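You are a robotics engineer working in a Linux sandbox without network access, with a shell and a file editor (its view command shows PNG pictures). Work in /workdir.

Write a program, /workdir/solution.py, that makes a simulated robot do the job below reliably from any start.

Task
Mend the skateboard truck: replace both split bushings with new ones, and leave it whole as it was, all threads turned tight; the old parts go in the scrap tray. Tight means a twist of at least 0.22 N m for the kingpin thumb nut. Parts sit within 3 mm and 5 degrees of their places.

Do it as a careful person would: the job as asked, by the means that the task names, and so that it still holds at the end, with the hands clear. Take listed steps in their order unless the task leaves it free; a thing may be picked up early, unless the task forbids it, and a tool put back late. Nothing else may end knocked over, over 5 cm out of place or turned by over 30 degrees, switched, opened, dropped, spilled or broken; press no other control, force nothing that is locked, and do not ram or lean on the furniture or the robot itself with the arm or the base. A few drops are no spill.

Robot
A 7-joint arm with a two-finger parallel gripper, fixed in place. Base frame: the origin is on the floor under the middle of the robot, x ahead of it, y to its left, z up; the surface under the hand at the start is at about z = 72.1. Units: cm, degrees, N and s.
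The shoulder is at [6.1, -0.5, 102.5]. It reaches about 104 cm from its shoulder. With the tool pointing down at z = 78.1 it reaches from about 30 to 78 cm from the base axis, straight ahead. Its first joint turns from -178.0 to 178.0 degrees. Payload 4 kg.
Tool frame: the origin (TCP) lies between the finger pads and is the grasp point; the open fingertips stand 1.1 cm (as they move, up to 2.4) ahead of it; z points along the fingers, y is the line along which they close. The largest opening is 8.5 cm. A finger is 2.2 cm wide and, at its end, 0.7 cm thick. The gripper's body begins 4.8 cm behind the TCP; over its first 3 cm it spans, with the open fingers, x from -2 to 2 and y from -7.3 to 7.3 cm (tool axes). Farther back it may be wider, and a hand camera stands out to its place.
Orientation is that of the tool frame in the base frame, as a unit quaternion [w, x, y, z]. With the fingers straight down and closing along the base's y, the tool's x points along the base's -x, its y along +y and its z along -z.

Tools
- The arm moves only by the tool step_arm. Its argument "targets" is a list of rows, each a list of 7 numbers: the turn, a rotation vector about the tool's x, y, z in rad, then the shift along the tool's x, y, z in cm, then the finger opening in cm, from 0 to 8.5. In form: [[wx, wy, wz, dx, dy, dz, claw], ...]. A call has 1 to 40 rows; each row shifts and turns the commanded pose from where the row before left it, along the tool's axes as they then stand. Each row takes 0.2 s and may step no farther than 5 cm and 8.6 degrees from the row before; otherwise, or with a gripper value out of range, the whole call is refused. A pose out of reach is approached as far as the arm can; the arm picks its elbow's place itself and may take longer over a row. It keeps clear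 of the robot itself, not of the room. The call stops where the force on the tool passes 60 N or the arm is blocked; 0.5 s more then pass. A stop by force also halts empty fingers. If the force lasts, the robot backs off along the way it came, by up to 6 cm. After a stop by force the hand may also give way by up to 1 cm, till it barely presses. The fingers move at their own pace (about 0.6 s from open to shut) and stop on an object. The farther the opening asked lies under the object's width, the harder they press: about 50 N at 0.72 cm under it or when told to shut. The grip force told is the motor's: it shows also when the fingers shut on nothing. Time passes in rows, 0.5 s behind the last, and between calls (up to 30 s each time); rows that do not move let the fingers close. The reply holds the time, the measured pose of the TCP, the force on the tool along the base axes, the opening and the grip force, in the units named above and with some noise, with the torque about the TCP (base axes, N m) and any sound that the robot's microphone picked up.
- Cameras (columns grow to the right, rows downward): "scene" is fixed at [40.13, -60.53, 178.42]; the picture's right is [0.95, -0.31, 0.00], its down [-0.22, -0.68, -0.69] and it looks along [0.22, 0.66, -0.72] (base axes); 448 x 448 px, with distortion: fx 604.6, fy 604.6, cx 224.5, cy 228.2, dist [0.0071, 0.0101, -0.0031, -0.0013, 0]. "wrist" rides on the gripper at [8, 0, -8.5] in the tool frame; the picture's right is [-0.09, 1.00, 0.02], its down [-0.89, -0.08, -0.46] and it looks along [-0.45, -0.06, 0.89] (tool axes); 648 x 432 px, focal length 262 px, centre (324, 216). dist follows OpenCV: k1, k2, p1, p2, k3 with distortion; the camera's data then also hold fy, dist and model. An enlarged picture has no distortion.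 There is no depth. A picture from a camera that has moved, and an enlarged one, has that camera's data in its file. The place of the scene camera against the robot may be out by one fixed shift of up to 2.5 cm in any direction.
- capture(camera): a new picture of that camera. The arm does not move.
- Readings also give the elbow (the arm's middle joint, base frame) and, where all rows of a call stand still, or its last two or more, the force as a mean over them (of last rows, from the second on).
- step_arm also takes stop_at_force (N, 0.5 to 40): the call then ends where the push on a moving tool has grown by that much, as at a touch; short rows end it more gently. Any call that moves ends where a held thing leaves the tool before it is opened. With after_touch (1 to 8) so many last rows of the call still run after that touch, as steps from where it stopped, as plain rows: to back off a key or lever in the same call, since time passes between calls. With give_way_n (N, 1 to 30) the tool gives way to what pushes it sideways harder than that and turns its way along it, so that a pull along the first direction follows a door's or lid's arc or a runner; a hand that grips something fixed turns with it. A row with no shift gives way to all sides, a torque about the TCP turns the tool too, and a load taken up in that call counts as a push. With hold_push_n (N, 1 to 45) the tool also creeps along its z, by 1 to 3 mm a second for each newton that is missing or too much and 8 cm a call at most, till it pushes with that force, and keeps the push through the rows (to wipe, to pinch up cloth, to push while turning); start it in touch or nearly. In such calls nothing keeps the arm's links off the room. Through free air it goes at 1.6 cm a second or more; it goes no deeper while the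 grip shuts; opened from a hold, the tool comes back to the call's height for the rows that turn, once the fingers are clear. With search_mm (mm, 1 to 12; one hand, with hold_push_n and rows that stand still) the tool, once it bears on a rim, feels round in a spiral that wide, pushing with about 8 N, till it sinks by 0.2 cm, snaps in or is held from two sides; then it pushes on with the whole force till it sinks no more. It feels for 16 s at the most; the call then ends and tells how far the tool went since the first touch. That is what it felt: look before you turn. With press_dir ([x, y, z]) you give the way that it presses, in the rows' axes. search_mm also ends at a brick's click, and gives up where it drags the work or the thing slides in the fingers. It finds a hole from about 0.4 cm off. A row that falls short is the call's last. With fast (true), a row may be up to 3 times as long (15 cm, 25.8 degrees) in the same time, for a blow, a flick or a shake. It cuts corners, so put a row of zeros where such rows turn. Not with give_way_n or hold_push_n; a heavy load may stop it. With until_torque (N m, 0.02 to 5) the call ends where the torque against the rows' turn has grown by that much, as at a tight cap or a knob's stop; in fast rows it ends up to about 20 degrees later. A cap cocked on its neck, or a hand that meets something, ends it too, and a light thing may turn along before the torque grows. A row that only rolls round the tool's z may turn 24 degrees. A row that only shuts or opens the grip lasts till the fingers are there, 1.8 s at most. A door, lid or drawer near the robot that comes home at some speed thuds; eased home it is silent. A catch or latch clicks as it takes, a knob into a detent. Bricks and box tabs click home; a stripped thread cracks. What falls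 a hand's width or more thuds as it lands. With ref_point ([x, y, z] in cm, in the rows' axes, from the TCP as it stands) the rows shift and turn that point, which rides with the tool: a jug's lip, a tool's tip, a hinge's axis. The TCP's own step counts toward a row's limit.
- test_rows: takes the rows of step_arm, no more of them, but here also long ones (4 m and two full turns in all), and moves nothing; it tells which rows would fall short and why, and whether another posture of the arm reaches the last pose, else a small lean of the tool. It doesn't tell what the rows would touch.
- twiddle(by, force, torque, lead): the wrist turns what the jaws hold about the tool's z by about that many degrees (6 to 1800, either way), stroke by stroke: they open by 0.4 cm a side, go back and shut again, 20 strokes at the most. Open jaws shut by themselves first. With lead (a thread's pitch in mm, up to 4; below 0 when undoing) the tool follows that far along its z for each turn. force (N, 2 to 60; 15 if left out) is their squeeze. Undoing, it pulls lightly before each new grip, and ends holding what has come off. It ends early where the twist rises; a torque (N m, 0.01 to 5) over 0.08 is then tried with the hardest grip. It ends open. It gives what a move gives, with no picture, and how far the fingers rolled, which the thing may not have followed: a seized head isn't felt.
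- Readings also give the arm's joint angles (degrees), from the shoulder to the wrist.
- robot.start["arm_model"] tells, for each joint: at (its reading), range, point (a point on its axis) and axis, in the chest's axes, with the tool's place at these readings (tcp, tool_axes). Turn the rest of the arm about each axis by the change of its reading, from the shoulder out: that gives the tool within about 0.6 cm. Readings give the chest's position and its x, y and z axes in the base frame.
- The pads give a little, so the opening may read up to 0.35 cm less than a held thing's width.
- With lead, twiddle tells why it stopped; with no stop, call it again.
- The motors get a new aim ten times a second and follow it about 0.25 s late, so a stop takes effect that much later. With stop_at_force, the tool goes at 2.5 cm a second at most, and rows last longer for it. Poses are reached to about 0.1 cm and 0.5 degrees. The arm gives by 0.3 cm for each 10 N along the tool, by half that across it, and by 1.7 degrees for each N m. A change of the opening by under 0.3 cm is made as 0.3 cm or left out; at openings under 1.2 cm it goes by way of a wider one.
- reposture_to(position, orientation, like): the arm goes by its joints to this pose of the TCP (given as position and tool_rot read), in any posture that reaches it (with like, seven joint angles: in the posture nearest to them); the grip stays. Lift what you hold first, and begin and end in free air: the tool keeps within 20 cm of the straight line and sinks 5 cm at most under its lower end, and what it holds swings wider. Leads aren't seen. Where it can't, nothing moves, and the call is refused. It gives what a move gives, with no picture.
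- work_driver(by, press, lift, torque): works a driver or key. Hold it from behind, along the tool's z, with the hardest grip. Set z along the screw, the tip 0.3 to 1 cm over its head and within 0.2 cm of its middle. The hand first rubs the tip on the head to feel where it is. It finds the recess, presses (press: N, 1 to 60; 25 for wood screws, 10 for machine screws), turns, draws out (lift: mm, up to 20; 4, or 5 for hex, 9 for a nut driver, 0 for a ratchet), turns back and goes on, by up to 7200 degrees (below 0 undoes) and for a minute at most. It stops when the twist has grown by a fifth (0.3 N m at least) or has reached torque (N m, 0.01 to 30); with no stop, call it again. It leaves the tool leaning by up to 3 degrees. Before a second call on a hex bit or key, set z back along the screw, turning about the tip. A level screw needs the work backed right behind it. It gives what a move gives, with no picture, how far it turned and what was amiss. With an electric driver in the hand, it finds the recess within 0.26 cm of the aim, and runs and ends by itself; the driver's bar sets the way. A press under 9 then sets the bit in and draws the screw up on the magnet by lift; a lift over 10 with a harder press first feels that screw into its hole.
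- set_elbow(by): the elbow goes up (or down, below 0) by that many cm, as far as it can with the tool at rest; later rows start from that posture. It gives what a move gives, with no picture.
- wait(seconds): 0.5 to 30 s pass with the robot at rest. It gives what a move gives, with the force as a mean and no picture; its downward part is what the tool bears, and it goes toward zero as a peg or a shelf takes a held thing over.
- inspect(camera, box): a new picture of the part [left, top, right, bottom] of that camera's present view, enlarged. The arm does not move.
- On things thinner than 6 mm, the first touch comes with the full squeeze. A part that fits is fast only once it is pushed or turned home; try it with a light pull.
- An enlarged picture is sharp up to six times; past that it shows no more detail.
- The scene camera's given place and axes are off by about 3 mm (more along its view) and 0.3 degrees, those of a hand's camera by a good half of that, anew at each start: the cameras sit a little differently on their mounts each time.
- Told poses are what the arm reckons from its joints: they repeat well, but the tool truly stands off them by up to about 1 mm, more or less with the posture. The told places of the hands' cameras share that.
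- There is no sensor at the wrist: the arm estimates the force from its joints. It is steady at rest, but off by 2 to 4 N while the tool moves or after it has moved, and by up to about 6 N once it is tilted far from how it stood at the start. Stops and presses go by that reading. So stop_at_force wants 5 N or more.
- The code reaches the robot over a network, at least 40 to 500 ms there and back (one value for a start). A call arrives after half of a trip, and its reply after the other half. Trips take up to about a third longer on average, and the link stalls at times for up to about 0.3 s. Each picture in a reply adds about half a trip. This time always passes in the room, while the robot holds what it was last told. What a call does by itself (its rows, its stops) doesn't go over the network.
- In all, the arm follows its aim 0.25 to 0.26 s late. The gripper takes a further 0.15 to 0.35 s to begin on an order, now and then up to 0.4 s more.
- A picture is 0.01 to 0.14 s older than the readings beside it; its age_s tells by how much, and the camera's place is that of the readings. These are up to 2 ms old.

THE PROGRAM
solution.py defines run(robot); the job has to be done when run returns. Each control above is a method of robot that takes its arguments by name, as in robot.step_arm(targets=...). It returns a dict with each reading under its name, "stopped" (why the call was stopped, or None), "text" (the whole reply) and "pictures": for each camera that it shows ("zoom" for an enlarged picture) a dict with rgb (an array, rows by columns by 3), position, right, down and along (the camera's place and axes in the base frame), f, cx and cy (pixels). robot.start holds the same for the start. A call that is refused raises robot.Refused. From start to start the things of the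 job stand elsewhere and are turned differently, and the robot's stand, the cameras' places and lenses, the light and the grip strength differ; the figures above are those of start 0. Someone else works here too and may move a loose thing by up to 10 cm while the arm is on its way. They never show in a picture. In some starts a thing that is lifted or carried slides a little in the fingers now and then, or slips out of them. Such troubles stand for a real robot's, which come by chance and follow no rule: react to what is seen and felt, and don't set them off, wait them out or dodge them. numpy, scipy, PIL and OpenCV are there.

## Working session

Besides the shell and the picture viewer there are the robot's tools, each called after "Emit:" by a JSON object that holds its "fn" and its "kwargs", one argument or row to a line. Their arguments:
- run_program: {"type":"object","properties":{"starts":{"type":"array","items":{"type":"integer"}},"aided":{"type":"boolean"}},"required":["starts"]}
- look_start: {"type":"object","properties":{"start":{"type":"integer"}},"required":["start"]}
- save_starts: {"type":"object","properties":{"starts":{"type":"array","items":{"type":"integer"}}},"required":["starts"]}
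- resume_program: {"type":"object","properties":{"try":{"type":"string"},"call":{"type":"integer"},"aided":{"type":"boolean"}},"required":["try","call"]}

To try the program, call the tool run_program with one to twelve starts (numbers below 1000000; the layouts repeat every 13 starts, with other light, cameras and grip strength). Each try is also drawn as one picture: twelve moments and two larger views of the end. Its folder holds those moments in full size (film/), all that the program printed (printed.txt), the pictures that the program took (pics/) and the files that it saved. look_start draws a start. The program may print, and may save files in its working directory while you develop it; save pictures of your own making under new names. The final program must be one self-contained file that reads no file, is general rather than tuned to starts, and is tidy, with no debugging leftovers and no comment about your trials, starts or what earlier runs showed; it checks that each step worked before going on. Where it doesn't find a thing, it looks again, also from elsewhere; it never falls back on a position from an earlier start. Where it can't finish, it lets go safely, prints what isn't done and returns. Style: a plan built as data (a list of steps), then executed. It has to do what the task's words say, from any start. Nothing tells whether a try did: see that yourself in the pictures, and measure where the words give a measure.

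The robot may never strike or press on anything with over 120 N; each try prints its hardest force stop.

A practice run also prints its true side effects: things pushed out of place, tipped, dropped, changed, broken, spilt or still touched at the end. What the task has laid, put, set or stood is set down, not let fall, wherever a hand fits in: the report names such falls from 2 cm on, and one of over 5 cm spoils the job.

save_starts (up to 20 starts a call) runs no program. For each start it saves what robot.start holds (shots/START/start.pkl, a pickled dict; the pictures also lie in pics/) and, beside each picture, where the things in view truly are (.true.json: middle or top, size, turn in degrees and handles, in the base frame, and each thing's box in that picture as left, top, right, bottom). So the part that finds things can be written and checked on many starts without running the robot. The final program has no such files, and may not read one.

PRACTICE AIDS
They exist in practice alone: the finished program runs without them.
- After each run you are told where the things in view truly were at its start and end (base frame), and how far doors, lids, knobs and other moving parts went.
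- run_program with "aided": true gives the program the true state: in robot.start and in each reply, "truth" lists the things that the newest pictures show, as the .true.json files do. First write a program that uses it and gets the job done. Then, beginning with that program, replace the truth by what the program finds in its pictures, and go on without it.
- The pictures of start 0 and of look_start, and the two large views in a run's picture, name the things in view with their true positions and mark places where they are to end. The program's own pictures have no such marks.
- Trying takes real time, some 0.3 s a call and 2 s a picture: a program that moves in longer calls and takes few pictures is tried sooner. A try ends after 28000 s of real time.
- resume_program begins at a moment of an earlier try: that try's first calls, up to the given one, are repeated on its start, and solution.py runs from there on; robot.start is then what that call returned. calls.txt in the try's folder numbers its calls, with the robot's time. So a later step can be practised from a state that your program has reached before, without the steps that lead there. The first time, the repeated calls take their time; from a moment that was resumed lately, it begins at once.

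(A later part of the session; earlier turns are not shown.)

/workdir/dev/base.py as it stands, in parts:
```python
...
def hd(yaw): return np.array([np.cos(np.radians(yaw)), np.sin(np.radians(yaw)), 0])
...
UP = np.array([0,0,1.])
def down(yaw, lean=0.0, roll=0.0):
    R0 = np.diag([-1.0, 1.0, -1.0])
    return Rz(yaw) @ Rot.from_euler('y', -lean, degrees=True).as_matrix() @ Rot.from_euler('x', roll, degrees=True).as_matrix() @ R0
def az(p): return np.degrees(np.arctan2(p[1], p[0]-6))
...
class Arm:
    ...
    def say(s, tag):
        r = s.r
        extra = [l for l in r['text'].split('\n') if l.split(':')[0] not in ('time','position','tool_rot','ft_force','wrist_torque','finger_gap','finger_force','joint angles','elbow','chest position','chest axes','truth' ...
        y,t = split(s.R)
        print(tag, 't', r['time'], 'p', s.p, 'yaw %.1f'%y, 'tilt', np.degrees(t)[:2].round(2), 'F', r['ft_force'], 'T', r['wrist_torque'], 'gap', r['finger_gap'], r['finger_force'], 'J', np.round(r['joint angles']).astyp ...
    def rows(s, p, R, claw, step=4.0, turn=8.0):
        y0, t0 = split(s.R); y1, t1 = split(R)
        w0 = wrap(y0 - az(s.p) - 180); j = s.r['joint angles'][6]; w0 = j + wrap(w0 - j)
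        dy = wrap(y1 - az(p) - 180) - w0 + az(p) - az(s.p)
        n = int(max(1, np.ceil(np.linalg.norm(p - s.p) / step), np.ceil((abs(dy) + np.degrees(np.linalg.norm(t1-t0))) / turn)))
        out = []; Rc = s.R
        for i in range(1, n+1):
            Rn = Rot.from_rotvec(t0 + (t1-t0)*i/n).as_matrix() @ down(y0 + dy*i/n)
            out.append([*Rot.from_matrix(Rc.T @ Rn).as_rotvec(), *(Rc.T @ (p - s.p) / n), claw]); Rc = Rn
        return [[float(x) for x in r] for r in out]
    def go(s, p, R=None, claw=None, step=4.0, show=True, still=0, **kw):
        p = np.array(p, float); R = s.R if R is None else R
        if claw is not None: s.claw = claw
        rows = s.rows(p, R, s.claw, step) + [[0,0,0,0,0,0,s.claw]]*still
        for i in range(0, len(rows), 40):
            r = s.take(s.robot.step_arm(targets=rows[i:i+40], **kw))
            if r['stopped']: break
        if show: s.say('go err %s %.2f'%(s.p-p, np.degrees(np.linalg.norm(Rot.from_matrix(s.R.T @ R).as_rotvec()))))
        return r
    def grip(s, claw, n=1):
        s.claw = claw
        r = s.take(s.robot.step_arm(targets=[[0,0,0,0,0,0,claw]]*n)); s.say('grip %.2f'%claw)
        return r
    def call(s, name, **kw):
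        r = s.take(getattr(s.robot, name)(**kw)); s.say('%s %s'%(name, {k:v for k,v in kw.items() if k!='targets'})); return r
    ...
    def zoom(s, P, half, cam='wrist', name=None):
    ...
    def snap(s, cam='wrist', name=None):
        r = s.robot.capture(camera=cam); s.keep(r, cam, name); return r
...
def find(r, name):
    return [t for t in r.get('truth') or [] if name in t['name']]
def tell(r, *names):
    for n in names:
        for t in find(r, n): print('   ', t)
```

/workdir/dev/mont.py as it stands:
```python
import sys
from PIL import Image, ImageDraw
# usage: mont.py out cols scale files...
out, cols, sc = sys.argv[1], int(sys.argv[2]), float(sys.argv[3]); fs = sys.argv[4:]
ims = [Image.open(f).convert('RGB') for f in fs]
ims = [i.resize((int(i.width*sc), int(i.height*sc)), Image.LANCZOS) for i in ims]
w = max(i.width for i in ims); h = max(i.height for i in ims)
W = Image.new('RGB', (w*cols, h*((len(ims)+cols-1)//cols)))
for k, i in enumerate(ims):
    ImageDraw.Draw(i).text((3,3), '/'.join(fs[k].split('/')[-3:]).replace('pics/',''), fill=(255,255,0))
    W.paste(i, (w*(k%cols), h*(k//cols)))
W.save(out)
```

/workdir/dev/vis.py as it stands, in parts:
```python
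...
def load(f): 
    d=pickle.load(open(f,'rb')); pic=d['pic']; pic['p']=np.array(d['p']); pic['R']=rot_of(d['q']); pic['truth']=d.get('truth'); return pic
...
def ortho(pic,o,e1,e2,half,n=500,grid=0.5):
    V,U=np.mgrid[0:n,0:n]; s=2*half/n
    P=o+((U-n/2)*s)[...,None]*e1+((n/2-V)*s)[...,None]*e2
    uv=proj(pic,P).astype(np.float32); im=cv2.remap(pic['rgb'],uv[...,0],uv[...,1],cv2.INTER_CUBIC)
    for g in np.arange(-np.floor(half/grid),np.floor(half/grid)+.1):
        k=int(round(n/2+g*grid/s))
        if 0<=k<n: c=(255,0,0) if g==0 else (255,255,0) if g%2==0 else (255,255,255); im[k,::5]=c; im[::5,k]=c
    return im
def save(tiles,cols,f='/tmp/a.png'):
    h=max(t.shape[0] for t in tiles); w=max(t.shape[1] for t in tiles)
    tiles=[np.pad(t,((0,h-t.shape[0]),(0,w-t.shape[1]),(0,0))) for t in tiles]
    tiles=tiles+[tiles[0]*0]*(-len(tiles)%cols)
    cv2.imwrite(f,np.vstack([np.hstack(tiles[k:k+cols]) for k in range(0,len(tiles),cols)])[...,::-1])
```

View /tmp/a.png

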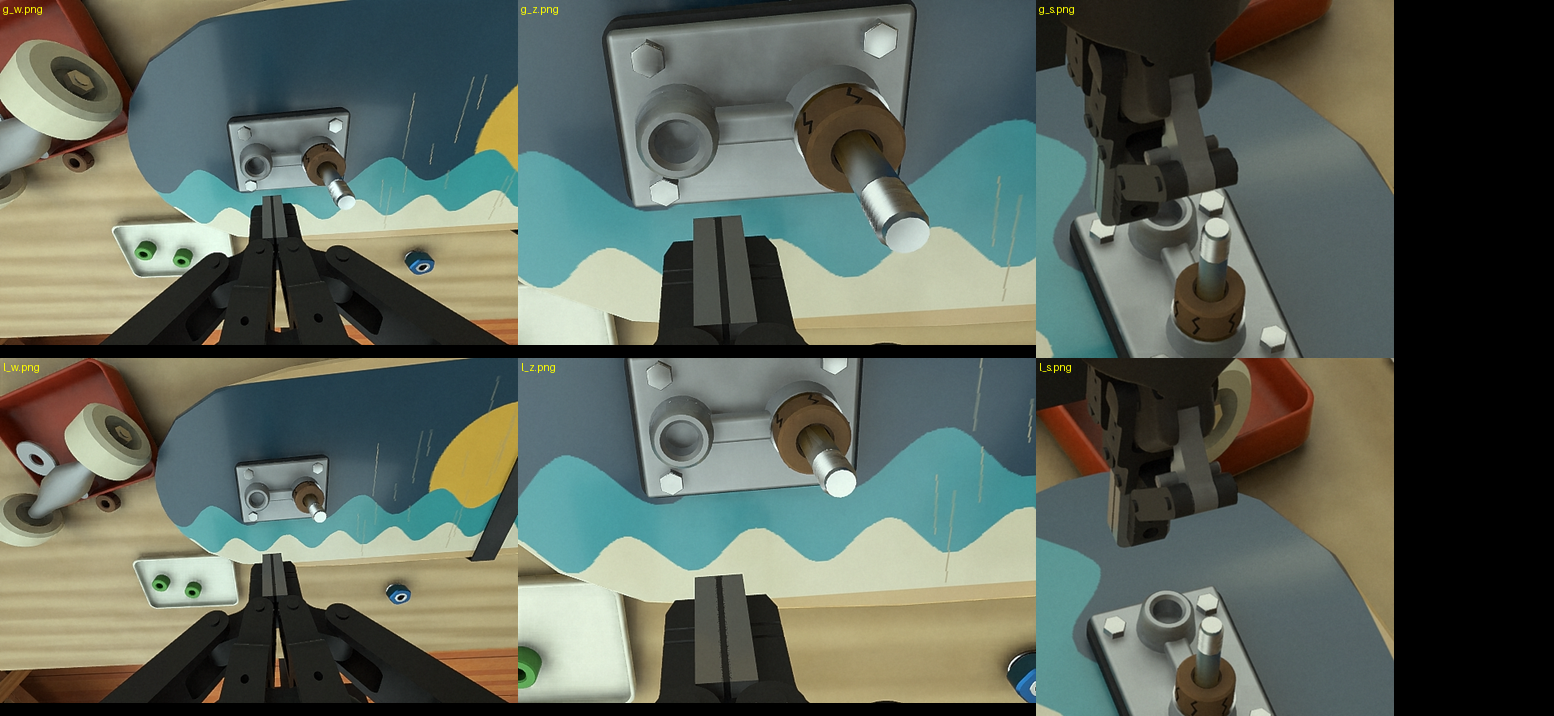

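```bash
cd /workdir; mkdir -p data/009; cp runs/009_start0/*.pkl data/009; cat dev/base.py - > solution.py <<'E'

def run(robot):
    a = Arm(robot)
    K = np.array([73.15,2.9,72.1]); yaw = 89; ey = hd(yaw); ex = hd(yaw-90)
    def P(x,y,z): return K + x*ex + y*ey + z*UP
    a.go(a.p + 3*UP)
    tell(a.zoom(a.p - 2*UP, 2.5, name='n0'),'nut')
    a.go(a.p, down(yaw), still=2)
    tell(a.zoom(a.p - 2*UP, 2.5, name='n1'),'nut')
    a.go(P(-20,-18,19)); 
    tell(a.zoom(a.p - 2*UP, 2.5, name='n2'),'nut')
    a.go(P(-20,-18,4.5))
    a.go(P(-20,-18,2.5), stop_at_force=6, step=0.15)
    a.grip(5)
    a.go(P(-20,-18,19)); a.go(P(0,0,19), claw=3.8, still=2)
    a.go(P(0,0,13.0), still=2); a.grip(1.9, 2)
    a.go(P(0,0,20), step=1)
    S = np.array([80.8,26.8,72.5]); h = az(S)
    Q = S - 1.5*hd(h) + 2.5*hd(h+90)
    R = down(h+180, -25)
    a.go(Q + 20*UP - 2*R[:,2], R)
    a.go(Q + 3*UP - 2*R[:,2], R)
    a.go(Q + 0*UP - 2*R[:,2], R, stop_at_force=6, step=0.2)
    a.grip(3.8)
    a.go(a.p - 6*R[:,2])
    a.go(Q + 20*UP - 8*hd(h), R)
    R = down(yaw+90)
    a.go(P(0,3,20), R)
    print('----')
    for x,z,c in [(-5.5,12.9,4.2),(-4.2,12.9,4.2),(-3,12.9,4.2),(-3,13.7,4.2),(-3,12.0,4.2),(-1.9,14.2,4.2),(-1.9,13.7,4.2),(-1.9,12.85,4.2)]:
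        a.go(P(x,3.5,16), R, claw=c, show=False)
        a.go(P(x,3.5,z), R, stop_at_force=6, step=0.4, still=2)
        a.grip(0, 2)
        if x==-1.9 and z<13: break
        a.grip(c)
    a.snap(name='g_w'); a.zoom(P(0,2,10.5), 4, name='g_z'); a.zoom(P(0,2,12), 6, 'scene', name='g_s')
    a.go(a.p + 1*UP, step=0.2, still=2)
    a.go(a.p + 4*UP, step=0.4, still=2)
    tell(a.snap(name='l_w'), 'hanger', 'split'); a.zoom(P(0,2,15.5), 4, name='l_z'); a.zoom(P(0,2,15), 7, 'scene', name='l_s')
    a.go(P(-23,0,19), R, step=1.5)
    tell(a.snap(name='c_w'), 'hanger')
    R = down(yaw+180)
    a.go(P(-23,0,19), R, step=1.5)
    tell(a.zoom(a.p-2*UP, 9, 'scene', name='c_s'), 'hanger')
    a.go(P(-23,0,7), R, step=1.5, still=2)
    a.go(P(-23,0,4), R, step=0.1, stop_at_force=6)
    tell(a.snap(name='t_w'), 'hanger')
    a.grip(5, 5)
    tell(a.snap(name='r_w'), 'hanger')
    a.go(a.p + 8*UP, step=0.5, still=5)
    tell(a.snap(name='r2_w'), 'hanger')
    a.zoom(P(-23,0,2), 9, 'scene', name='r_s')
E
```

```text
(no output)
```

Emit:
{"fn": "resume_program", "kwargs": {
  "try": "007_start0",
  "call": 26,
  "aided": true
}}

```text
start 0: the program ran to its end; ended at 385 s after 74 calls; force stops 0; side effects: none; picture: runs/010_start0/film.png
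truly, at the start (base frame, cm): barrel bushing middle [58.9, 24.2, 73.2], turned 16.0 degrees; wheeled truck hanger middle [73.2, 5.1, 82.7], turned -91.0 degrees; barrel bushing middle [57.0, 19.6, 73.2], turned -124.0 degrees; kingpin thumb nut middle [73.1, 2.9, 84.7], turned -91.0 degrees; split bushing middle [73.1, 2.9, 83.1], turned -91.0 degrees; scrap tray inside top [80.8, 26.8, 72.5], turned -75.0 degrees; spares tray middle [58.2, 20.1, 72.7], turned -93.0 degrees
truly, at the end (base frame, cm): barrel bushing middle [59.0, 24.4, 73.2], turned 16.0 degrees; wheeled truck hanger middle [62.7, 17.7, 74.6], turned 147.0 degrees; barrel bushing middle [57.0, 19.8, 73.2], turned -124.0 degrees; kingpin thumb nut middle [52.9, -14.7, 73.1], turned 87.0 degrees; split bushing middle [73.1, 2.9, 81.1], turned -96.0 degrees; split bushing middle [78.7, 29.0, 73.2], turned 29.0 degrees; scrap tray inside top [80.9, 26.9, 72.5], turned -75.0 degrees; spares tray middle [58.3, 20.3, 72.7], turned -93.0 degrees; scrap tray middle [80.9, 26.9, 73.6], turned -75.0 degrees
uck hanger', 'centre': [73.2, 5.5, 87.6], 'size': [7.8, 20.8, 6.2], 'yaw': -91.0, 'tilt': 0, 'foot_top_z': [84.5, 90.8]}
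    {'name': 'split bushing', 'centre': [73.1, 2.9, 81.1], 'size': [2.4, 2.3, 1.4], 'yaw': -91.0, 'tilt': 0, 'foot_top_z': [80.4, 81.8]}
    {'name': 'split bushing', 'centre': [78.7, 29.0, 73.2], 'size': [2.4, 2.3, 1.4], 'yaw': 29.0, 'tilt': 0, 'foot_top_z': [72.5, 73.9]}
go err [12.726  1.849 -0.66 ] 0.49 t 360.4 p [62.88  5.15 90.44] yaw 179.0 tilt [ 0.34 -0.35] F [2.3, 0.2, 0.4] T [0.11, 0.49, 0.26] gap 0.0 40.4 J [5, 42, 0, 72, -1, 66, -6] stopped in row 7: the held thing left the tool; the commanded pose is now the measured one ['stopped in row 7: the held thing left the tool; the commanded pose is now the measured one']
    {'name': 'wheeled truck hanger', 'centre': [62.9, 18.1, 75.3], 'size': [7.8, 20.8, 6.2], 'yaw': 137.0, 'tilt': 132, 'foot_top_z': [70.1, 80.5]}
go err [-0.094 -0.011  0.02 ] 0.32 t 364.2 p [50.06  3.29 91.12] yaw -90.8 tilt [-0.08  0.24] F [0.3, 1.2, 0.0] T [0.11, 0.25, 0.15] gap 0.0 39.7 J [-12, 29, -24, 98, 14, 56, 72] None []
    {'name': 'wheeled truck hanger', 'centre': [62.7, 17.7, 74.6], 'size': [7.8, 20.8, 6.2], 'yaw': 147.0, 'tilt': 146, 'foot_top_z': [69.8, 79.3]}
go err [ 0.126  0.009 -0.06 ] 0.27 t 367.8 p [50.28  3.31 79.04] yaw -91.1 tilt [-0.16 -0.16] F [0.7, 0.2, 0.1] T [0.06, 0.45, 0.2] gap 0.0 40.4 J [-8, 40, -18, 106, 20, 37, 66] None ['mean force: [0.79, 0.27, -0.11]']
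go err [ 0.166  0.039 -0.02 ] 0.49 t 374.7 p [50.32  3.34 76.08] yaw -91.1 tilt [0.41 0.24] F [0.1, 1.0, 0.1] T [-0.1, 0.37, 0.04] gap 0.0 40.2 J [-8, 44, -18, 106, 21, 34, 66] None []
    {'name': 'wheeled truck hanger', 'centre': [62.7, 17.7, 74.6], 'size': [7.8, 20.8, 6.2], 'yaw': 147.0, 'tilt': 146, 'foot_top_z': [69.8, 79.3]}
grip 5.00 t 377.7 p [50.32  3.34 76.08] yaw -91.1 tilt [0.41 0.24] F [0.1, 1.0, 0.1] T [-0.08, 0.37, 0.04] gap 4.98 0.1 J [-8, 44, -18, 106, 21, 34, 66] None ['mean force: [-0.07, 1.02, 0.13]']
    {'name': 'wheeled truck hanger', 'centre': [62.7, 17.7, 74.6], 'size': [7.8, 20.8, 6.2], 'yaw': 147.0, 'tilt': 146, 'foot_top_z': [69.8, 79.3]}
go err [-0.03 -0.11 -0.01] 0.00 t 383.3 p [50.29  3.23 84.07] yaw -91.1 tilt [0.41 0.24] F [1.6, 0.1, -0.8] T [-0.07, 0.44, 0.02] gap 4.98 0.0 J [-11, 35, -22, 103, 17, 45, 70] None ['mean force: [1.65, -0.04, -0.83]']
    {'name': 'wheeled truck hanger', 'centre': [62.7, 17.7, 74.6], 'size': [7.8, 20.8, 6.2], 'yaw': 147.0, 'tilt': 146, 'foot_top_z': [69.8, 79.3]}
```

```bash
cd /workdir/runs/010_start0; grep -v "^grip 4.2" printed.txt | sed 's/ yaw.*F \[/ F [/; s/J \[[^]]*\]//; s/T \[[^]]*\]//; s/err \[[^]]*\]//; s/None.*//; s/.size[^]]*\]//' | cut -c1-170; python3 /workdir/dev/mont.py /tmp/a.png 4 0.7 n?.png g_w.png g_z.png g_s.png l_w.png l_z.png l_s.png c_s.png t_w.png r_w.png r2_w.png r_s.png
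```

```text
go  0.11 t 245.2 p [73.2   2.95 91.64] F [0.9, -0.3, -0.1]  gap 3.19 50.3  
    {'name': 'kingpin thumb nut', 'centre': [73.2, 3.0, 89.1], , 'yaw': -13.0, 'tilt': 0, 'foot_top_z': [88.2, 90.1]}
go  0.44 t 254.2 p [73.15  2.9  91.65] F [1.2, 1.2, -1.0]  gap 3.19 49.5  
    {'name': 'kingpin thumb nut', 'centre': [73.1, 2.9, 89.1], , 'yaw': 87.0, 'tilt': 1, 'foot_top_z': [88.1, 90.1]}
go  0.34 t 257.0 p [ 52.77 -14.58  91.05] F [0.5, 0.8, 1.3]  gap 3.19 49.8  
    {'name': 'kingpin thumb nut', 'centre': [52.7, -14.6, 88.5], , 'yaw': 87.0, 'tilt': 0, 'foot_top_z': [87.5, 89.5]}
go  0.11 t 259.3 p [ 52.86 -14.8   76.55] F [0.5, 1.0, 2.0]  gap 3.19 49.8  
go  0.14 t 262.3 p [ 52.88 -14.78  75.61] F [1.1, -0.7, 1.9]  gap 3.19 49.3  stopped in row 11: the force on the tool changed by as much as was asked; the commanded pose 
grip 5.00 t 264.0 p [ 52.88 -14.78  75.61] F [1.6, -0.8, 1.2]  gap 4.98 0.1  
go  0.08 t 265.7 p [ 52.79 -14.8   91.09] F [-0.2, 0.4, 0.0]  gap 4.98 0.1  
go  0.26 t 268.4 p [73.14  2.98 91.19] F [0.2, -1.0, 1.6]  gap 3.76 0.1  
go  0.00 t 270.0 p [73.14  2.81 85.07] F [-0.6, 0.9, -0.9]  gap 3.76 0.0  
grip 1.90 t 272.2 p [73.14  2.81 85.1 ] F [-0.8, 1.0, -1.0]  gap 2.28 19.2  
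go  0.00 t 274.6 p [73.18  2.86 92.16] F [0.9, 0.8, 1.5]  gap 2.28 19.5  
go  0.16 t 278.9 p [77.77 28.48 94.23] F [0.6, -1.5, -0.9]  gap 2.28 19.8  
go  0.10 t 280.9 p [77.68 28.3  77.33] F [0.0, -1.1, -0.5]  gap 2.28 19.7  
go  0.60 t 285.1 p [77.85 28.35 75.2 ] F [-0.2, -0.2, 0.0]  gap 2.28 19.0  stopped in row 16: the force on the tool changed by as much as was asked; the commanded pose no
grip 3.80 t 286.6 p [77.82 28.34 75.16] F [-0.5, -0.2, -0.4]  gap 3.8 0.0  
go  0.00 t 287.9 p [75.39 27.45 80.62] F [0.9, -1.4, 0.1]  gap 3.8 0.0  
go  0.60 t 289.5 p [71.05 25.99 92.5 ] F [-1.2, -0.8, -2.0]  gap 3.8 0.0  
go  0.56 t 291.6 p [73.16  5.87 92.04] F [0.7, -0.3, -0.7]  gap 3.8 0.1  
----
go  0.49 t 296.0 p [67.7   6.49 84.89] F [1.5, 0.9, 0.7]  gap 4.22 0.1  
grip 0.00 t 298.2 p [67.72  6.4  84.93] F [1.2, -2.2, 1.6]  gap 1.71 49.8  
go  0.32 t 303.6 p [68.98  6.43 85.09] F [0.0, 2.2, 1.4]  gap 4.22 0.1  
grip 0.00 t 305.2 p [69.    6.27 85.16] F [-1.0, -0.6, 2.1]  gap 2.2 50.1  
go  0.44 t 310.6 p [70.22  6.44 84.95] F [1.5, -0.6, 0.6]  gap 4.22 0.0  
grip 0.00 t 312.8 p [70.22  6.18 85.13] F [-0.2, -2.8, 2.8]  gap 2.85 49.8  
go  0.27 t 317.9 p [70.18  6.42 85.79] F [0.5, 0.2, 1.0]  gap 4.26 0.1  
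grip 0.00 t 319.5 p [70.26  6.35 86.09] F [-0.3, -0.6, 3.6]  gap 0.0 39.6  
go  0.37 t 325.8 p [70.32  6.42 84.1 ] F [1.6, 0.8, 0.3]  gap 4.14 0.0  
grip 0.00 t 327.9 p [70.33  6.19 84.13] F [0.4, -1.7, 1.7]  gap 3.04 50.2  
go  0.27 t 332.9 p [71.32  6.38 86.36] F [2.0, 0.7, -0.2]  gap 4.22 0.0  
grip 0.00 t 334.5 p [71.32  6.38 86.38] F [2.0, 0.6, -0.3]  gap 0.0 40.4  
go  0.51 t 339.8 p [71.34  6.42 85.8 ] F [1.6, 0.7, 1.4]  gap 4.14 0.1  
grip 0.00 t 341.5 p [71.39  6.32 86.17] F [-0.2, -0.3, 6.5]  gap 0.0 39.1  
go  0.36 t 347.0 p [71.38  6.43 85.  ] F [0.7, 1.1, 1.1]  gap 4.26 0.0  
grip 0.00 t 349.2 p [71.38  6.11 85.12] F [0.0, -1.7, 1.9]  gap 3.19 49.7  
go  0.34 t 353.5 p [71.33  6.12 85.77] F [0.7, -1.9, -3.6]  gap 3.19 50.2  
go  0.38 t 356.7 p [71.36  6.42 90.05] F [1.4, 0.2, -2.9]  gap 3.19 50.3  
    {'name': 'wheeled truck hanger', 'centre': [73.2, 5.5, 87.6], , 'yaw': -91.0, 'tilt': 0, 'foot_top_z': [84.5, 90.8]}
    {'name': 'split bushing', 'centre': [73.1, 2.9, 81.1], , 'yaw': -91.0, 'tilt': 0, 'foot_top_z': [80.4, 81.8]}
    {'name': 'split bushing', 'centre': [78.7, 29.0, 73.2], , 'yaw': 29.0, 'tilt': 0, 'foot_top_z': [72.5, 73.9]}
go  0.49 t 360.4 p [62.88  5.15 90.44] F [2.3, 0.2, 0.4]  gap 0.0 40.4  stopped in row 7: the held thing left the tool; the commanded pose is now the measured one ['stopp
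    {'name': 'wheeled truck hanger', 'centre': [62.9, 18.1, 75.3], , 'yaw': 137.0, 'tilt': 132, 'foot_top_z': [70.1, 80.5]}
go  0.32 t 364.2 p [50.06  3.29 91.12] F [0.3, 1.2, 0.0]  gap 0.0 39.7  
    {'name': 'wheeled truck hanger', 'centre': [62.7, 17.7, 74.6], , 'yaw': 147.0, 'tilt': 146, 'foot_top_z': [69.8, 79.3]}
go  0.27 t 367.8 p [50.28  3.31 79.04] F [0.7, 0.2, 0.1]  gap 0.0 40.4  
go  0.49 t 374.7 p [50.32  3.34 76.08] F [0.1, 1.0, 0.1]  gap 0.0 40.2  
    {'name': 'wheeled truck hanger', 'centre': [62.7, 17.7, 74.6], , 'yaw': 147.0, 'tilt': 146, 'foot_top_z': [69.8, 79.3]}
grip 5.00 t 377.7 p [50.32  3.34 76.08] F [0.1, 1.0, 0.1]  gap 4.98 0.1  
    {'name': 'wheeled truck hanger', 'centre': [62.7, 17.7, 74.6], , 'yaw': 147.0, 'tilt': 146, 'foot_top_z': [69.8, 79.3]}
go  0.00 t 383.3 p [50.29  3.23 84.07] F [1.6, 0.1, -0.8]  gap 4.98 0.0  
    {'name': 'wheeled truck hanger', 'centre': [62.7, 17.7, 74.6], , 'yaw': 147.0, 'tilt': 146, 'foot_top_z': [69.8, 79.3]}
```

View /tmp/a.png

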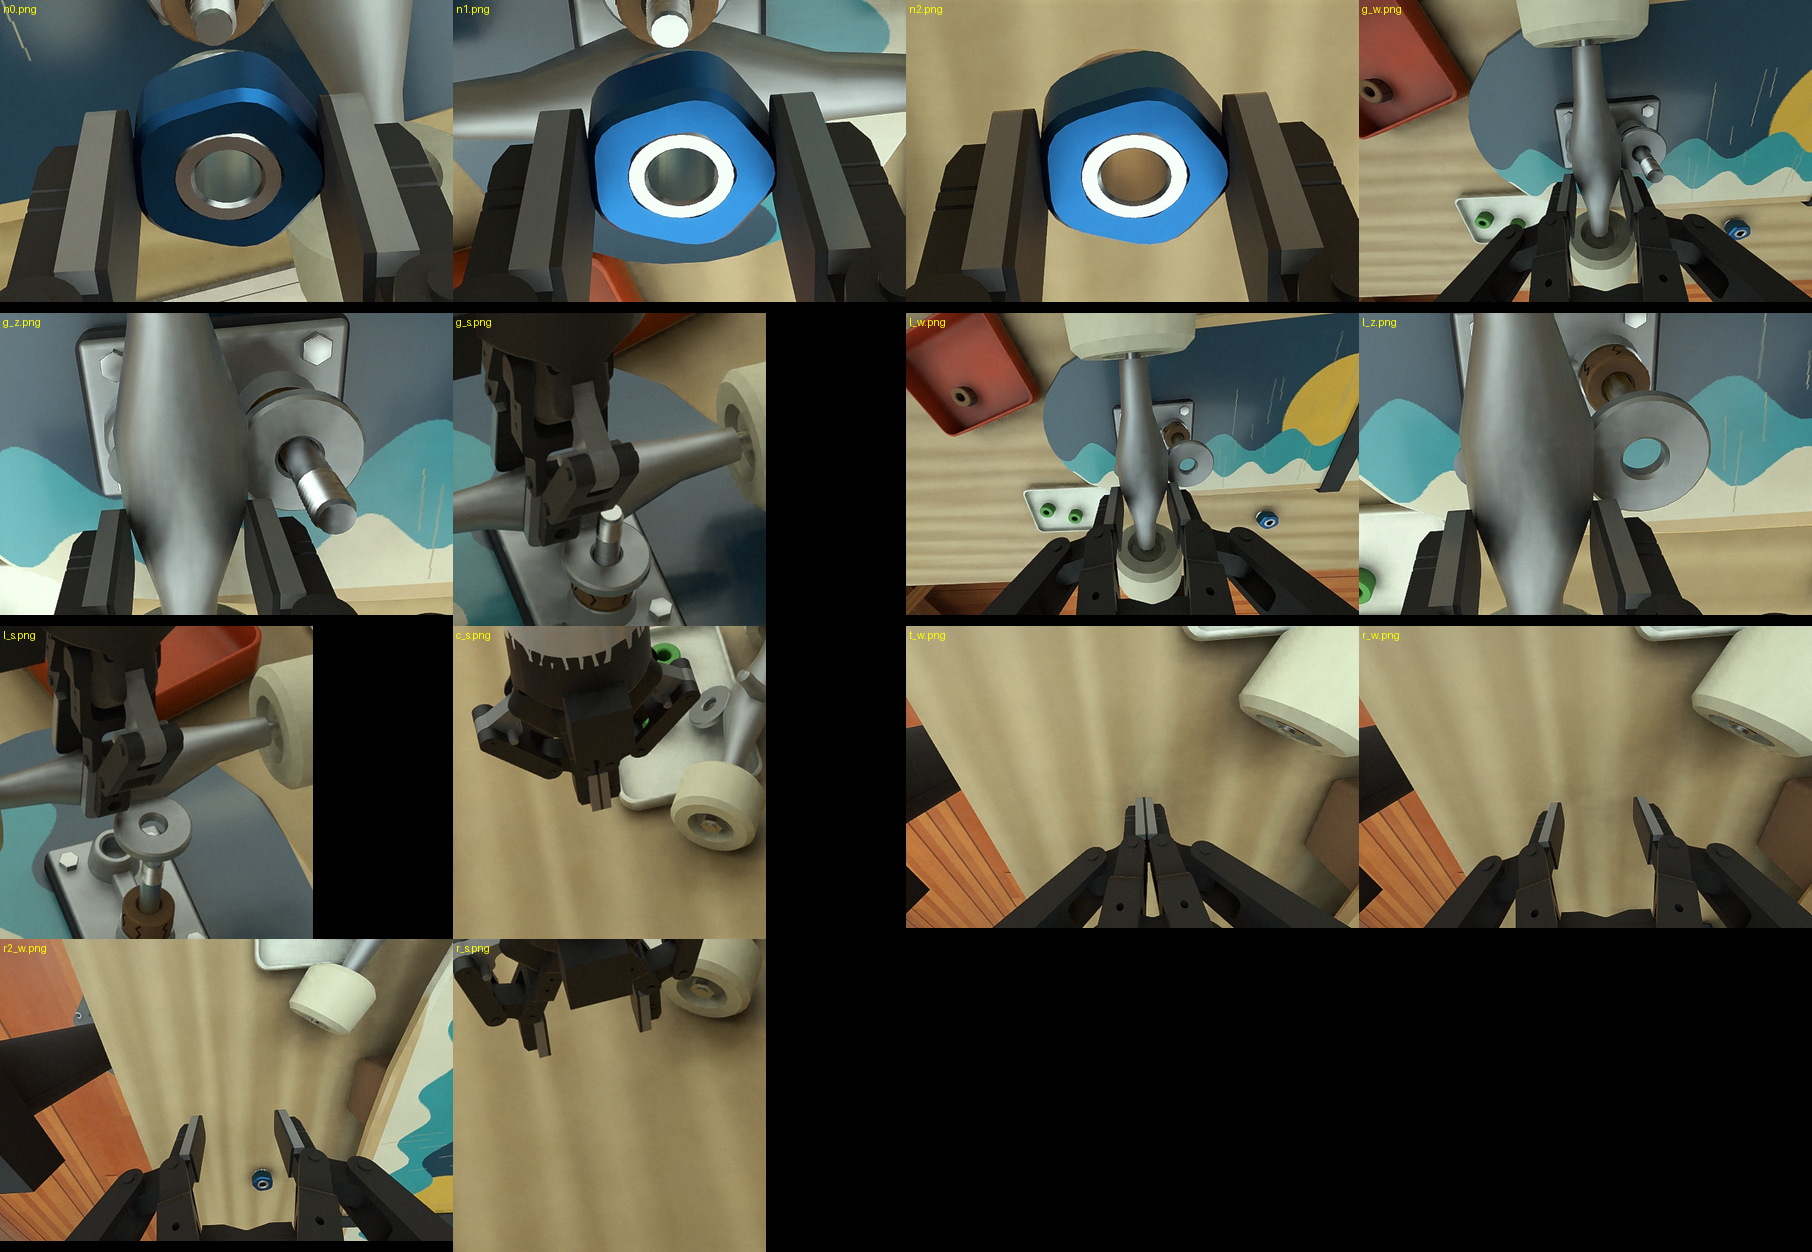

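```bash
cd /workdir; mkdir -p data/010; cp runs/010_start0/*.pkl data/010; grep " 291.6" runs/010_start0/calls.txt; python3 - <<'E'
s=open('dev/base.py').read()
s=s.replace("""        for t in find(r, n): print('   ', t)""","""        for t in find(r, n): print('      ', n, t['centre'], t['yaw'], t['tilt'], t['foot_top_z'])""")
i=s.index("        print(tag, 't'"); j=s.index("    def rows")
s=s[:i]+"""        print(tag, 't', r['time'], 'p', s.p, 'y%.1f'%y, np.degrees(t)[:2].round(1), 'F', r['ft_force'], 'gap', r['finger_gap'], r['finger_force'], (r['stopped'] or '')[:60], [e for e in extra if not e.startswith(('mean force','stopped'))] or '')
"""+s[j:]
s=s.replace("""s.say('go err %s %.2f'%(s.p-p, np.degrees(np.linalg.norm(Rot.from_matrix(s.R.T @ R).as_rotvec()))))""","s.say('go')")
open('dev/base.py','w').write(s)
E
cat dev/base.py - > solution.py <<'E'

def run(robot):
    a = Arm(robot)
    K = np.array([73.15,2.9,72.1]); yaw = 89; ey = hd(yaw); ex = hd(yaw-90)
    def P(x,y,z): return K + x*ex + y*ey + z*UP
    for name, x, y, z, h, c in [('across',0,1.55,11.0,yaw+90,7.5), ('ring',0,0,10.8,yaw,4.4), ('body',-2.85,3.25,11.0,yaw+90,3.9)]:
        R = down(h); print(name)
        a.go(P(x,y,18), R, claw=c, show=False, still=2)
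        a.go(P(x,y,z), R, stop_at_force=8, step=0.5, still=2)
        a.grip(0, 2); p0 = a.p.copy()
        tell(a.snap(name=name+'_g'), 'hanger')
        a.go(p0 + 2*UP, R, step=0.4, still=2)
        tell(a.zoom(P(0,2,12.5), 5, name=name+'_z0'), 'hanger')
        a.call('wait', seconds=20)
        tell(a.zoom(P(0,2,12.5), 5, name=name+'_z1'), 'hanger')
        if name == 'body': break
        a.go(p0, R, step=0.2, still=2, stop_at_force=10)
        a.grip(c)
        a.go(P(x,y,18), R, step=1, show=False)
    a.go(p0 + 6*UP, R, step=0.5, still=2)
    tell(a.zoom(P(0,2,16.5), 5, name='b_z2'), 'hanger')
    a.call('wait', seconds=20)
    tell(a.zoom(P(0,2,16.5), 5, name='b_z3'), 'hanger')
    a.go(P(-23,0,17), R, step=1.5)
    R = down(yaw+180)
    a.go(P(-23,0,10), R, step=1.5)
    tell(a.snap(name='c_w'), 'hanger')
    R = Rot.from_rotvec(np.radians(21)*ey).as_matrix() @ R
    a.go(P(-23,0,5), R, step=1.5, still=2)
    a.go(P(-23,0,2.5), R, step=0.1, stop_at_force=6)
    tell(a.snap(name='t_w'), 'hanger'); a.zoom(P(-23,-3,2), 9, 'scene', name='t_s')
    a.grip(3.9, 5)
    tell(a.snap(name='r_w'), 'hanger')
    a.go(a.p - 8*R[:,2], step=0.5, still=5)
    tell(a.snap(name='r2_w'), 'hanger')
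    a.zoom(P(-23,-3,2), 9, 'scene', name='r_s')
E
```

```text
48 291.6 s step_arm
```

Emit:
{"fn": "resume_program", "kwargs": {
  "try": "010_start0",
  "call": 48,
  "aided": true
}}

```text
start 0: the program ran to its end; ended at 457 s after 48 calls; force stops 0; side effects: none; picture: runs/011_start0/film.png
truly, at the start (base frame, cm): barrel bushing middle [58.9, 24.2, 73.2], turned 16.0 degrees; wheeled truck hanger middle [73.2, 5.1, 82.7], turned -91.0 degrees; barrel bushing middle [57.0, 19.6, 73.2], turned -124.0 degrees; kingpin thumb nut middle [73.1, 2.9, 84.7], turned -91.0 degrees; split bushing middle [73.1, 2.9, 83.1], turned -91.0 degrees; scrap tray inside top [80.8, 26.8, 72.5], turned -75.0 degrees; spares tray middle [58.2, 20.1, 72.7], turned -93.0 degrees
truly, at the end (base frame, cm): barrel bushing middle [58.9, 24.2, 73.2], turned 16.0 degrees; wheeled truck hanger middle [50.8, 6.3, 74.5], turned 0.0 degrees; barrel bushing middle [57.0, 19.6, 73.2], turned -124.0 degrees; kingpin thumb nut middle [52.9, -14.7, 73.1], turned 87.0 degrees; split bushing middle [73.1, 3.0, 81.1], turned -92.0 degrees; split bushing middle [78.8, 28.7, 73.2], turned 21.0 degrees; scrap tray inside top [80.9, 26.9, 72.5], turned -75.0 degrees; spares tray middle [58.2, 20.1, 72.7], turned -93.0 degrees; scrap tray middle [80.9, 26.9, 73.6], turned -75.0 degrees
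.6]
go t 327.5 p [73.19  4.51 83.18] y178.9 [0.2 0.2] F [2.1, 1.9, -0.6] gap 6.88 50.2  
grip 7.50 t 328.9 p [73.22  4.39 83.29] y178.9 [0.2 0.2] F [0.4, -1.0, 0.7] gap 7.56 0.1  
ring
go t 339.0 p [73.12  2.93 82.82] y88.8 [0.  0.2] F [2.0, 0.7, 1.6] gap 4.37 0.1  
grip 0.00 t 340.8 p [73.13  2.93 82.86] y88.8 [0.  0.2] F [1.8, 0.9, 1.6] gap 3.5 49.6  
       hanger [73.1, 5.0, 82.7] -91.0 0 [79.6, 85.8]
go t 343.6 p [73.13  2.94 84.84] y88.8 [-0.1  0.2] F [1.7, 0.2, -1.4] gap 3.5 49.6  
       hanger [73.1, 5.0, 84.7] -91.0 0 [81.6, 87.8]
wait {'seconds': 20} t 365.0 p [73.12  2.95 84.83] y88.8 [-0.1  0.2] F [1.8, 0.0, -1.3] gap 3.5 49.8  
       hanger [73.1, 5.1, 84.7] -91.0 1 [81.5, 87.8]
go t 368.8 p [73.18  2.93 82.89] y89.2 [0.  0.2] F [2.2, 0.9, -0.2] gap 3.5 50.2  
grip 4.40 t 370.2 p [73.16  2.95 82.79] y89.2 [0.  0.2] F [2.1, 1.0, 1.3] gap 4.41 0.1  
body
go t 380.6 p [70.39  6.15 83.04] y179.0 [0.3 0.3] F [1.5, 0.6, 0.3] gap 3.88 0.1  
grip 0.00 t 382.3 p [70.4   6.13 83.07] y178.9 [0.3 0.3] F [1.4, 0.2, 0.4] gap 3.04 50.2  
       hanger [73.2, 5.2, 82.7] -92.0 0 [79.6, 85.8]
go t 385.0 p [70.41  6.1  85.03] y179.0 [-0.1 -0.2] F [1.0, 0.3, -3.1] gap 3.04 49.6  
       hanger [73.2, 5.1, 84.7] -91.0 1 [81.5, 87.9]
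wait {'seconds': 20} t 406.4 p [70.41  6.1  85.04] y179.0 [-0.1 -0.2] F [0.9, 0.2, -3.1] gap 3.04 49.8  
       hanger [73.2, 5.1, 84.6] -91.0 1 [81.4, 87.9]
go t 409.9 p [70.35  6.18 89.08] y179.0 [-0.1 -0.1] F [-0.5, 0.9, -1.8] gap 3.04 50.0  
       hanger [73.2, 5.2, 88.7] -91.0 1 [85.4, 92.0]
wait {'seconds': 20} t 431.3 p [70.35  6.18 89.08] y179.0 [-0.1 -0.1] F [-0.6, 0.8, -1.8] gap 3.04 49.7  
       hanger [73.2, 5.2, 88.7] -91.0 2 [85.2, 92.2]
go t 435.5 p [50.18  3.32 89.24] y179.0 [0.1 0.2] F [1.3, 1.5, -0.6] gap 3.04 49.5  
go t 438.7 p [50.19  3.24 81.94] y-91.0 [-0.1  0.1] F [1.9, 0.5, -1.8] gap 3.04 49.8  
       hanger [51.2, 6.1, 81.5] -1.0 3 [77.8, 85.1]
go t 441.3 p [50.12  3.31 77.13] y-90.9 [ 0.2 20.9] F [0.2, 0.1, -1.5] gap 3.04 49.7  
go t 447.0 p [50.21  3.34 75.16] y-90.8 [ 0.4 21.3] F [-0.6, -0.1, -2.3] gap 3.0 50.3 stopped in row 24: the force on the tool changed by as much  
       hanger [51.0, 6.2, 74.5] 0.0 21 [70.2, 78.8]
grip 3.90 t 450.7 p [50.24  3.34 75.17] y-90.8 [ 0.3 21.3] F [-0.4, 0.0, -0.1] gap 3.88 0.0  
       hanger [50.8, 6.3, 74.5] 0.0 17 [70.4, 78.6]
go t 456.2 p [53.15  3.2  82.6 ] y-90.8 [ 0.3 21.3] F [-1.6, 0.8, 0.1] gap 3.88 0.0  
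       hanger [50.8, 6.3, 74.5] 0.0 17 [70.4, 78.6]
```

```bash
cd /workdir/runs/011_start0; head -32 printed.txt; python3 /workdir/dev/mont.py /tmp/a.png 4 0.7 across_g.png across_z1.png ring_g.png ring_z1.png body_g.png b_z2.png b_z3.png c_w.png t_s.png r_w.png r2_w.png r_s.png
```

```text
across
go t 296.9 p [73.23  4.36 83.  ] y179.1 [-0.3  0. ] F [1.1, -0.6, 1.5] gap 7.52 0.1  
grip 0.00 t 299.1 p [73.22  4.5  83.1 ] y179.2 [-0.  -0.3] F [2.3, 3.1, 2.1] gap 6.88 49.7  
       hanger [73.2, 5.0, 82.7] -91.0 0 [79.6, 85.9]
go t 302.1 p [73.19  4.52 84.85] y178.9 [-0.3  0.1] F [1.9, 2.2, -2.3] gap 6.88 49.6  
       hanger [73.1, 5.0, 84.5] -92.0 0 [81.3, 87.6]
wait {'seconds': 20} t 323.9 p [73.19  4.52 84.87] y178.7 [-0.3  0.1] F [1.8, 2.2, -2.0] gap 6.88 50.3  
       hanger [73.1, 5.0, 84.5] -92.0 0 [81.3, 87.6]
go t 327.5 p [73.19  4.51 83.18] y178.9 [0.2 0.2] F [2.1, 1.9, -0.6] gap 6.88 50.2  
grip 7.50 t 328.9 p [73.22  4.39 83.29] y178.9 [0.2 0.2] F [0.4, -1.0, 0.7] gap 7.56 0.1  
ring
go t 339.0 p [73.12  2.93 82.82] y88.8 [0.  0.2] F [2.0, 0.7, 1.6] gap 4.37 0.1  
grip 0.00 t 340.8 p [73.13  2.93 82.86] y88.8 [0.  0.2] F [1.8, 0.9, 1.6] gap 3.5 49.6  
       hanger [73.1, 5.0, 82.7] -91.0 0 [79.6, 85.8]
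go t 343.6 p [73.13  2.94 84.84] y88.8 [-0.1  0.2] F [1.7, 0.2, -1.4] gap 3.5 49.6  
       hanger [73.1, 5.0, 84.7] -91.0 0 [81.6, 87.8]
wait {'seconds': 20} t 365.0 p [73.12  2.95 84.83] y88.8 [-0.1  0.2] F [1.8, 0.0, -1.3] gap 3.5 49.8  
       hanger [73.1, 5.1, 84.7] -91.0 1 [81.5, 87.8]
go t 368.8 p [73.18  2.93 82.89] y89.2 [0.  0.2] F [2.2, 0.9, -0.2] gap 3.5 50.2  
grip 4.40 t 370.2 p [73.16  2.95 82.79] y89.2 [0.  0.2] F [2.1, 1.0, 1.3] gap 4.41 0.1  
body
go t 380.6 p [70.39  6.15 83.04] y179.0 [0.3 0.3] F [1.5, 0.6, 0.3] gap 3.88 0.1  
grip 0.00 t 382.3 p [70.4   6.13 83.07] y178.9 [0.3 0.3] F [1.4, 0.2, 0.4] gap 3.04 50.2  
       hanger [73.2, 5.2, 82.7] -92.0 0 [79.6, 85.8]
go t 385.0 p [70.41  6.1  85.03] y179.0 [-0.1 -0.2] F [1.0, 0.3, -3.1] gap 3.04 49.6  
       hanger [73.2, 5.1, 84.7] -91.0 1 [81.5, 87.9]
wait {'seconds': 20} t 406.4 p [70.41  6.1  85.04] y179.0 [-0.1 -0.2] F [0.9, 0.2, -3.1] gap 3.04 49.8  
       hanger [73.2, 5.1, 84.6] -91.0 1 [81.4, 87.9]
go t 409.9 p [70.35  6.18 89.08] y179.0 [-0.1 -0.1] F [-0.5, 0.9, -1.8] gap 3.04 50.0  
       hanger [73.2, 5.2, 88.7] -91.0 1 [85.4, 92.0]
wait {'seconds': 20} t 431.3 p [70.35  6.18 89.08] y179.0 [-0.1 -0.1] F [-0.6, 0.8, -1.8] gap 3.04 49.7  
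       hanger [73.2, 5.2, 88.7] -91.0 2 [85.2, 92.2]
```

View /tmp/a.png

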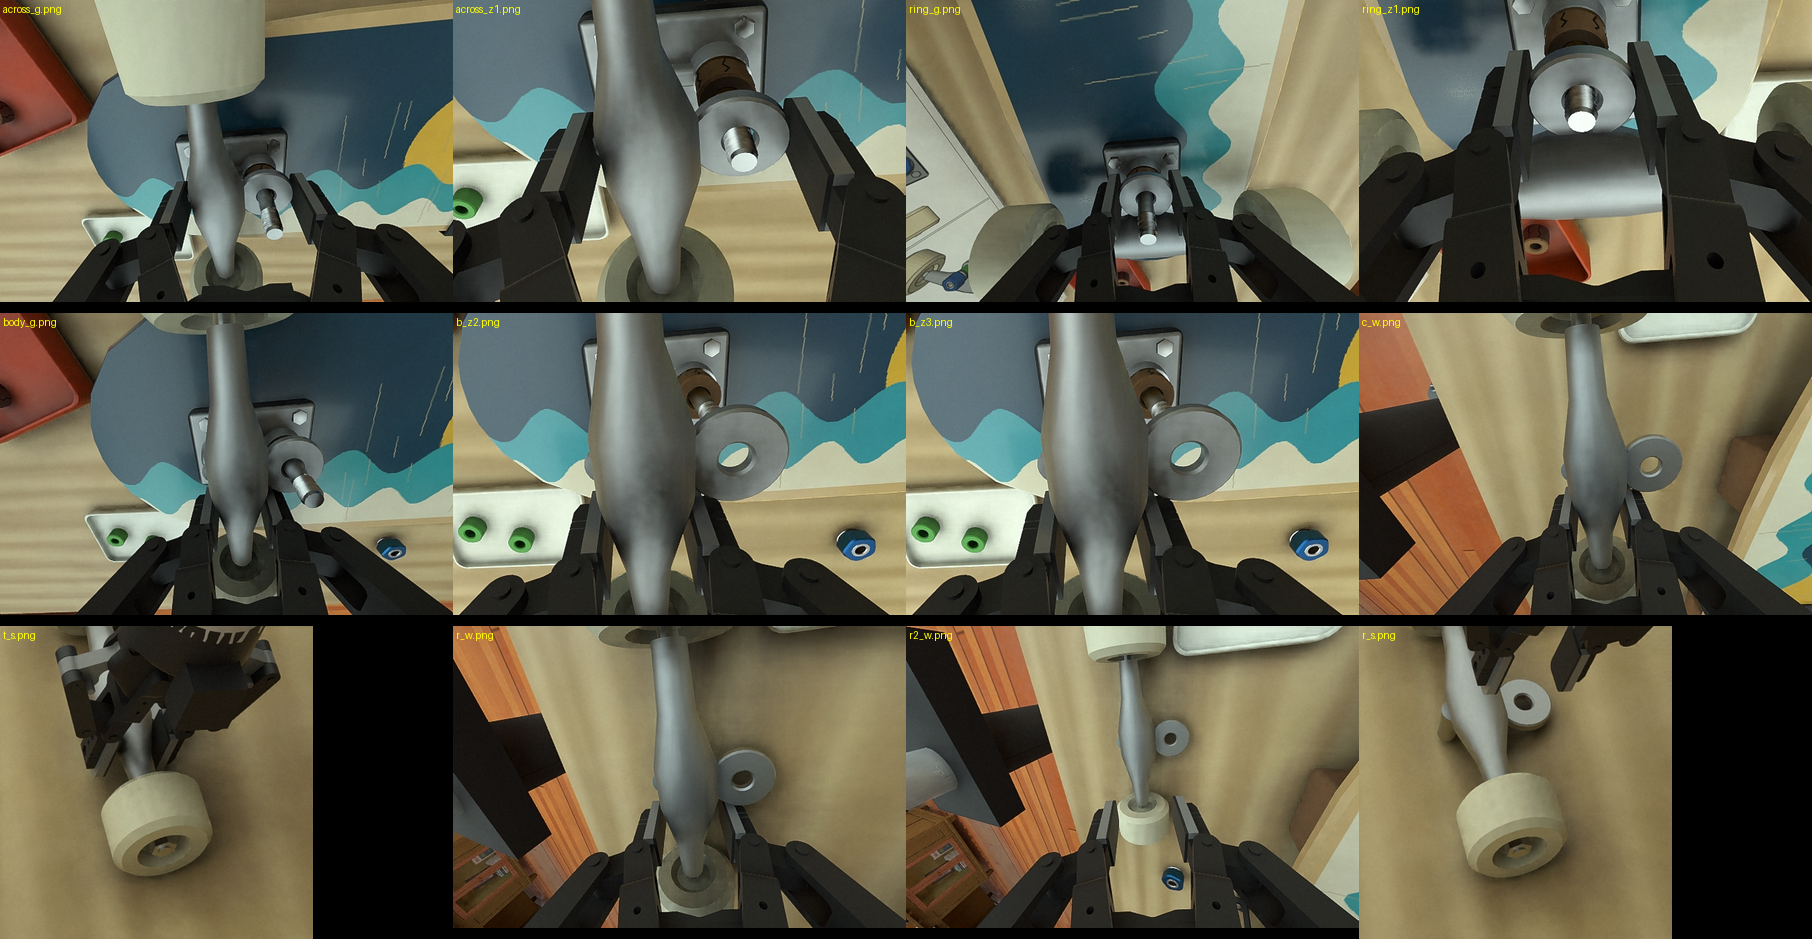

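```bash
cd /workdir; mkdir -p data/011 src; cp runs/011_start0/*.pkl data/011; python3 - <<'E'
import sys; sys.path.insert(0,'dev')
from vis import *
ey=hd(89); ex=hd(-1); K=np.array([73.15,2.9,82.4])
def L(f):
    p=load(f); p['position']=p['position']+p['R']@np.array([0.07,0.025,0]); return p
A=K+3.5*ey+0.8*UP
t=[ortho(L('data/008/hw0.pkl'),A-8*ex,ex,ey*0.85+UP*0.52,4),
ortho(L('data/008/hw1.pkl'),A-7.4*ex,ey,UP,4),
ortho(L('data/011/across_g.pkl'),A-7.4*ex,ey,UP,4),
ortho(L('data/008/hw2.pkl'),A+6*ex,ex,ey,5),
ortho(L('data/008/hz7.pkl'),A-3*ex-UP,ex,UP,5),
ortho(L('data/008/hz4.pkl'),A-2*UP+0.7*ey,ex,UP,4),
ortho(L('data/009/g_z.pkl'),K-2*UP+3*ey,ex,ey,4),
ortho(L('data/009/l_z.pkl'),K-2*UP+3*ey,ex,ey,4),
ortho(L('data/008/hz6.pkl'),K-2*UP+3*ey,ex,ey,4),
]
save(t,3)
E
```

```text
(no output)
```

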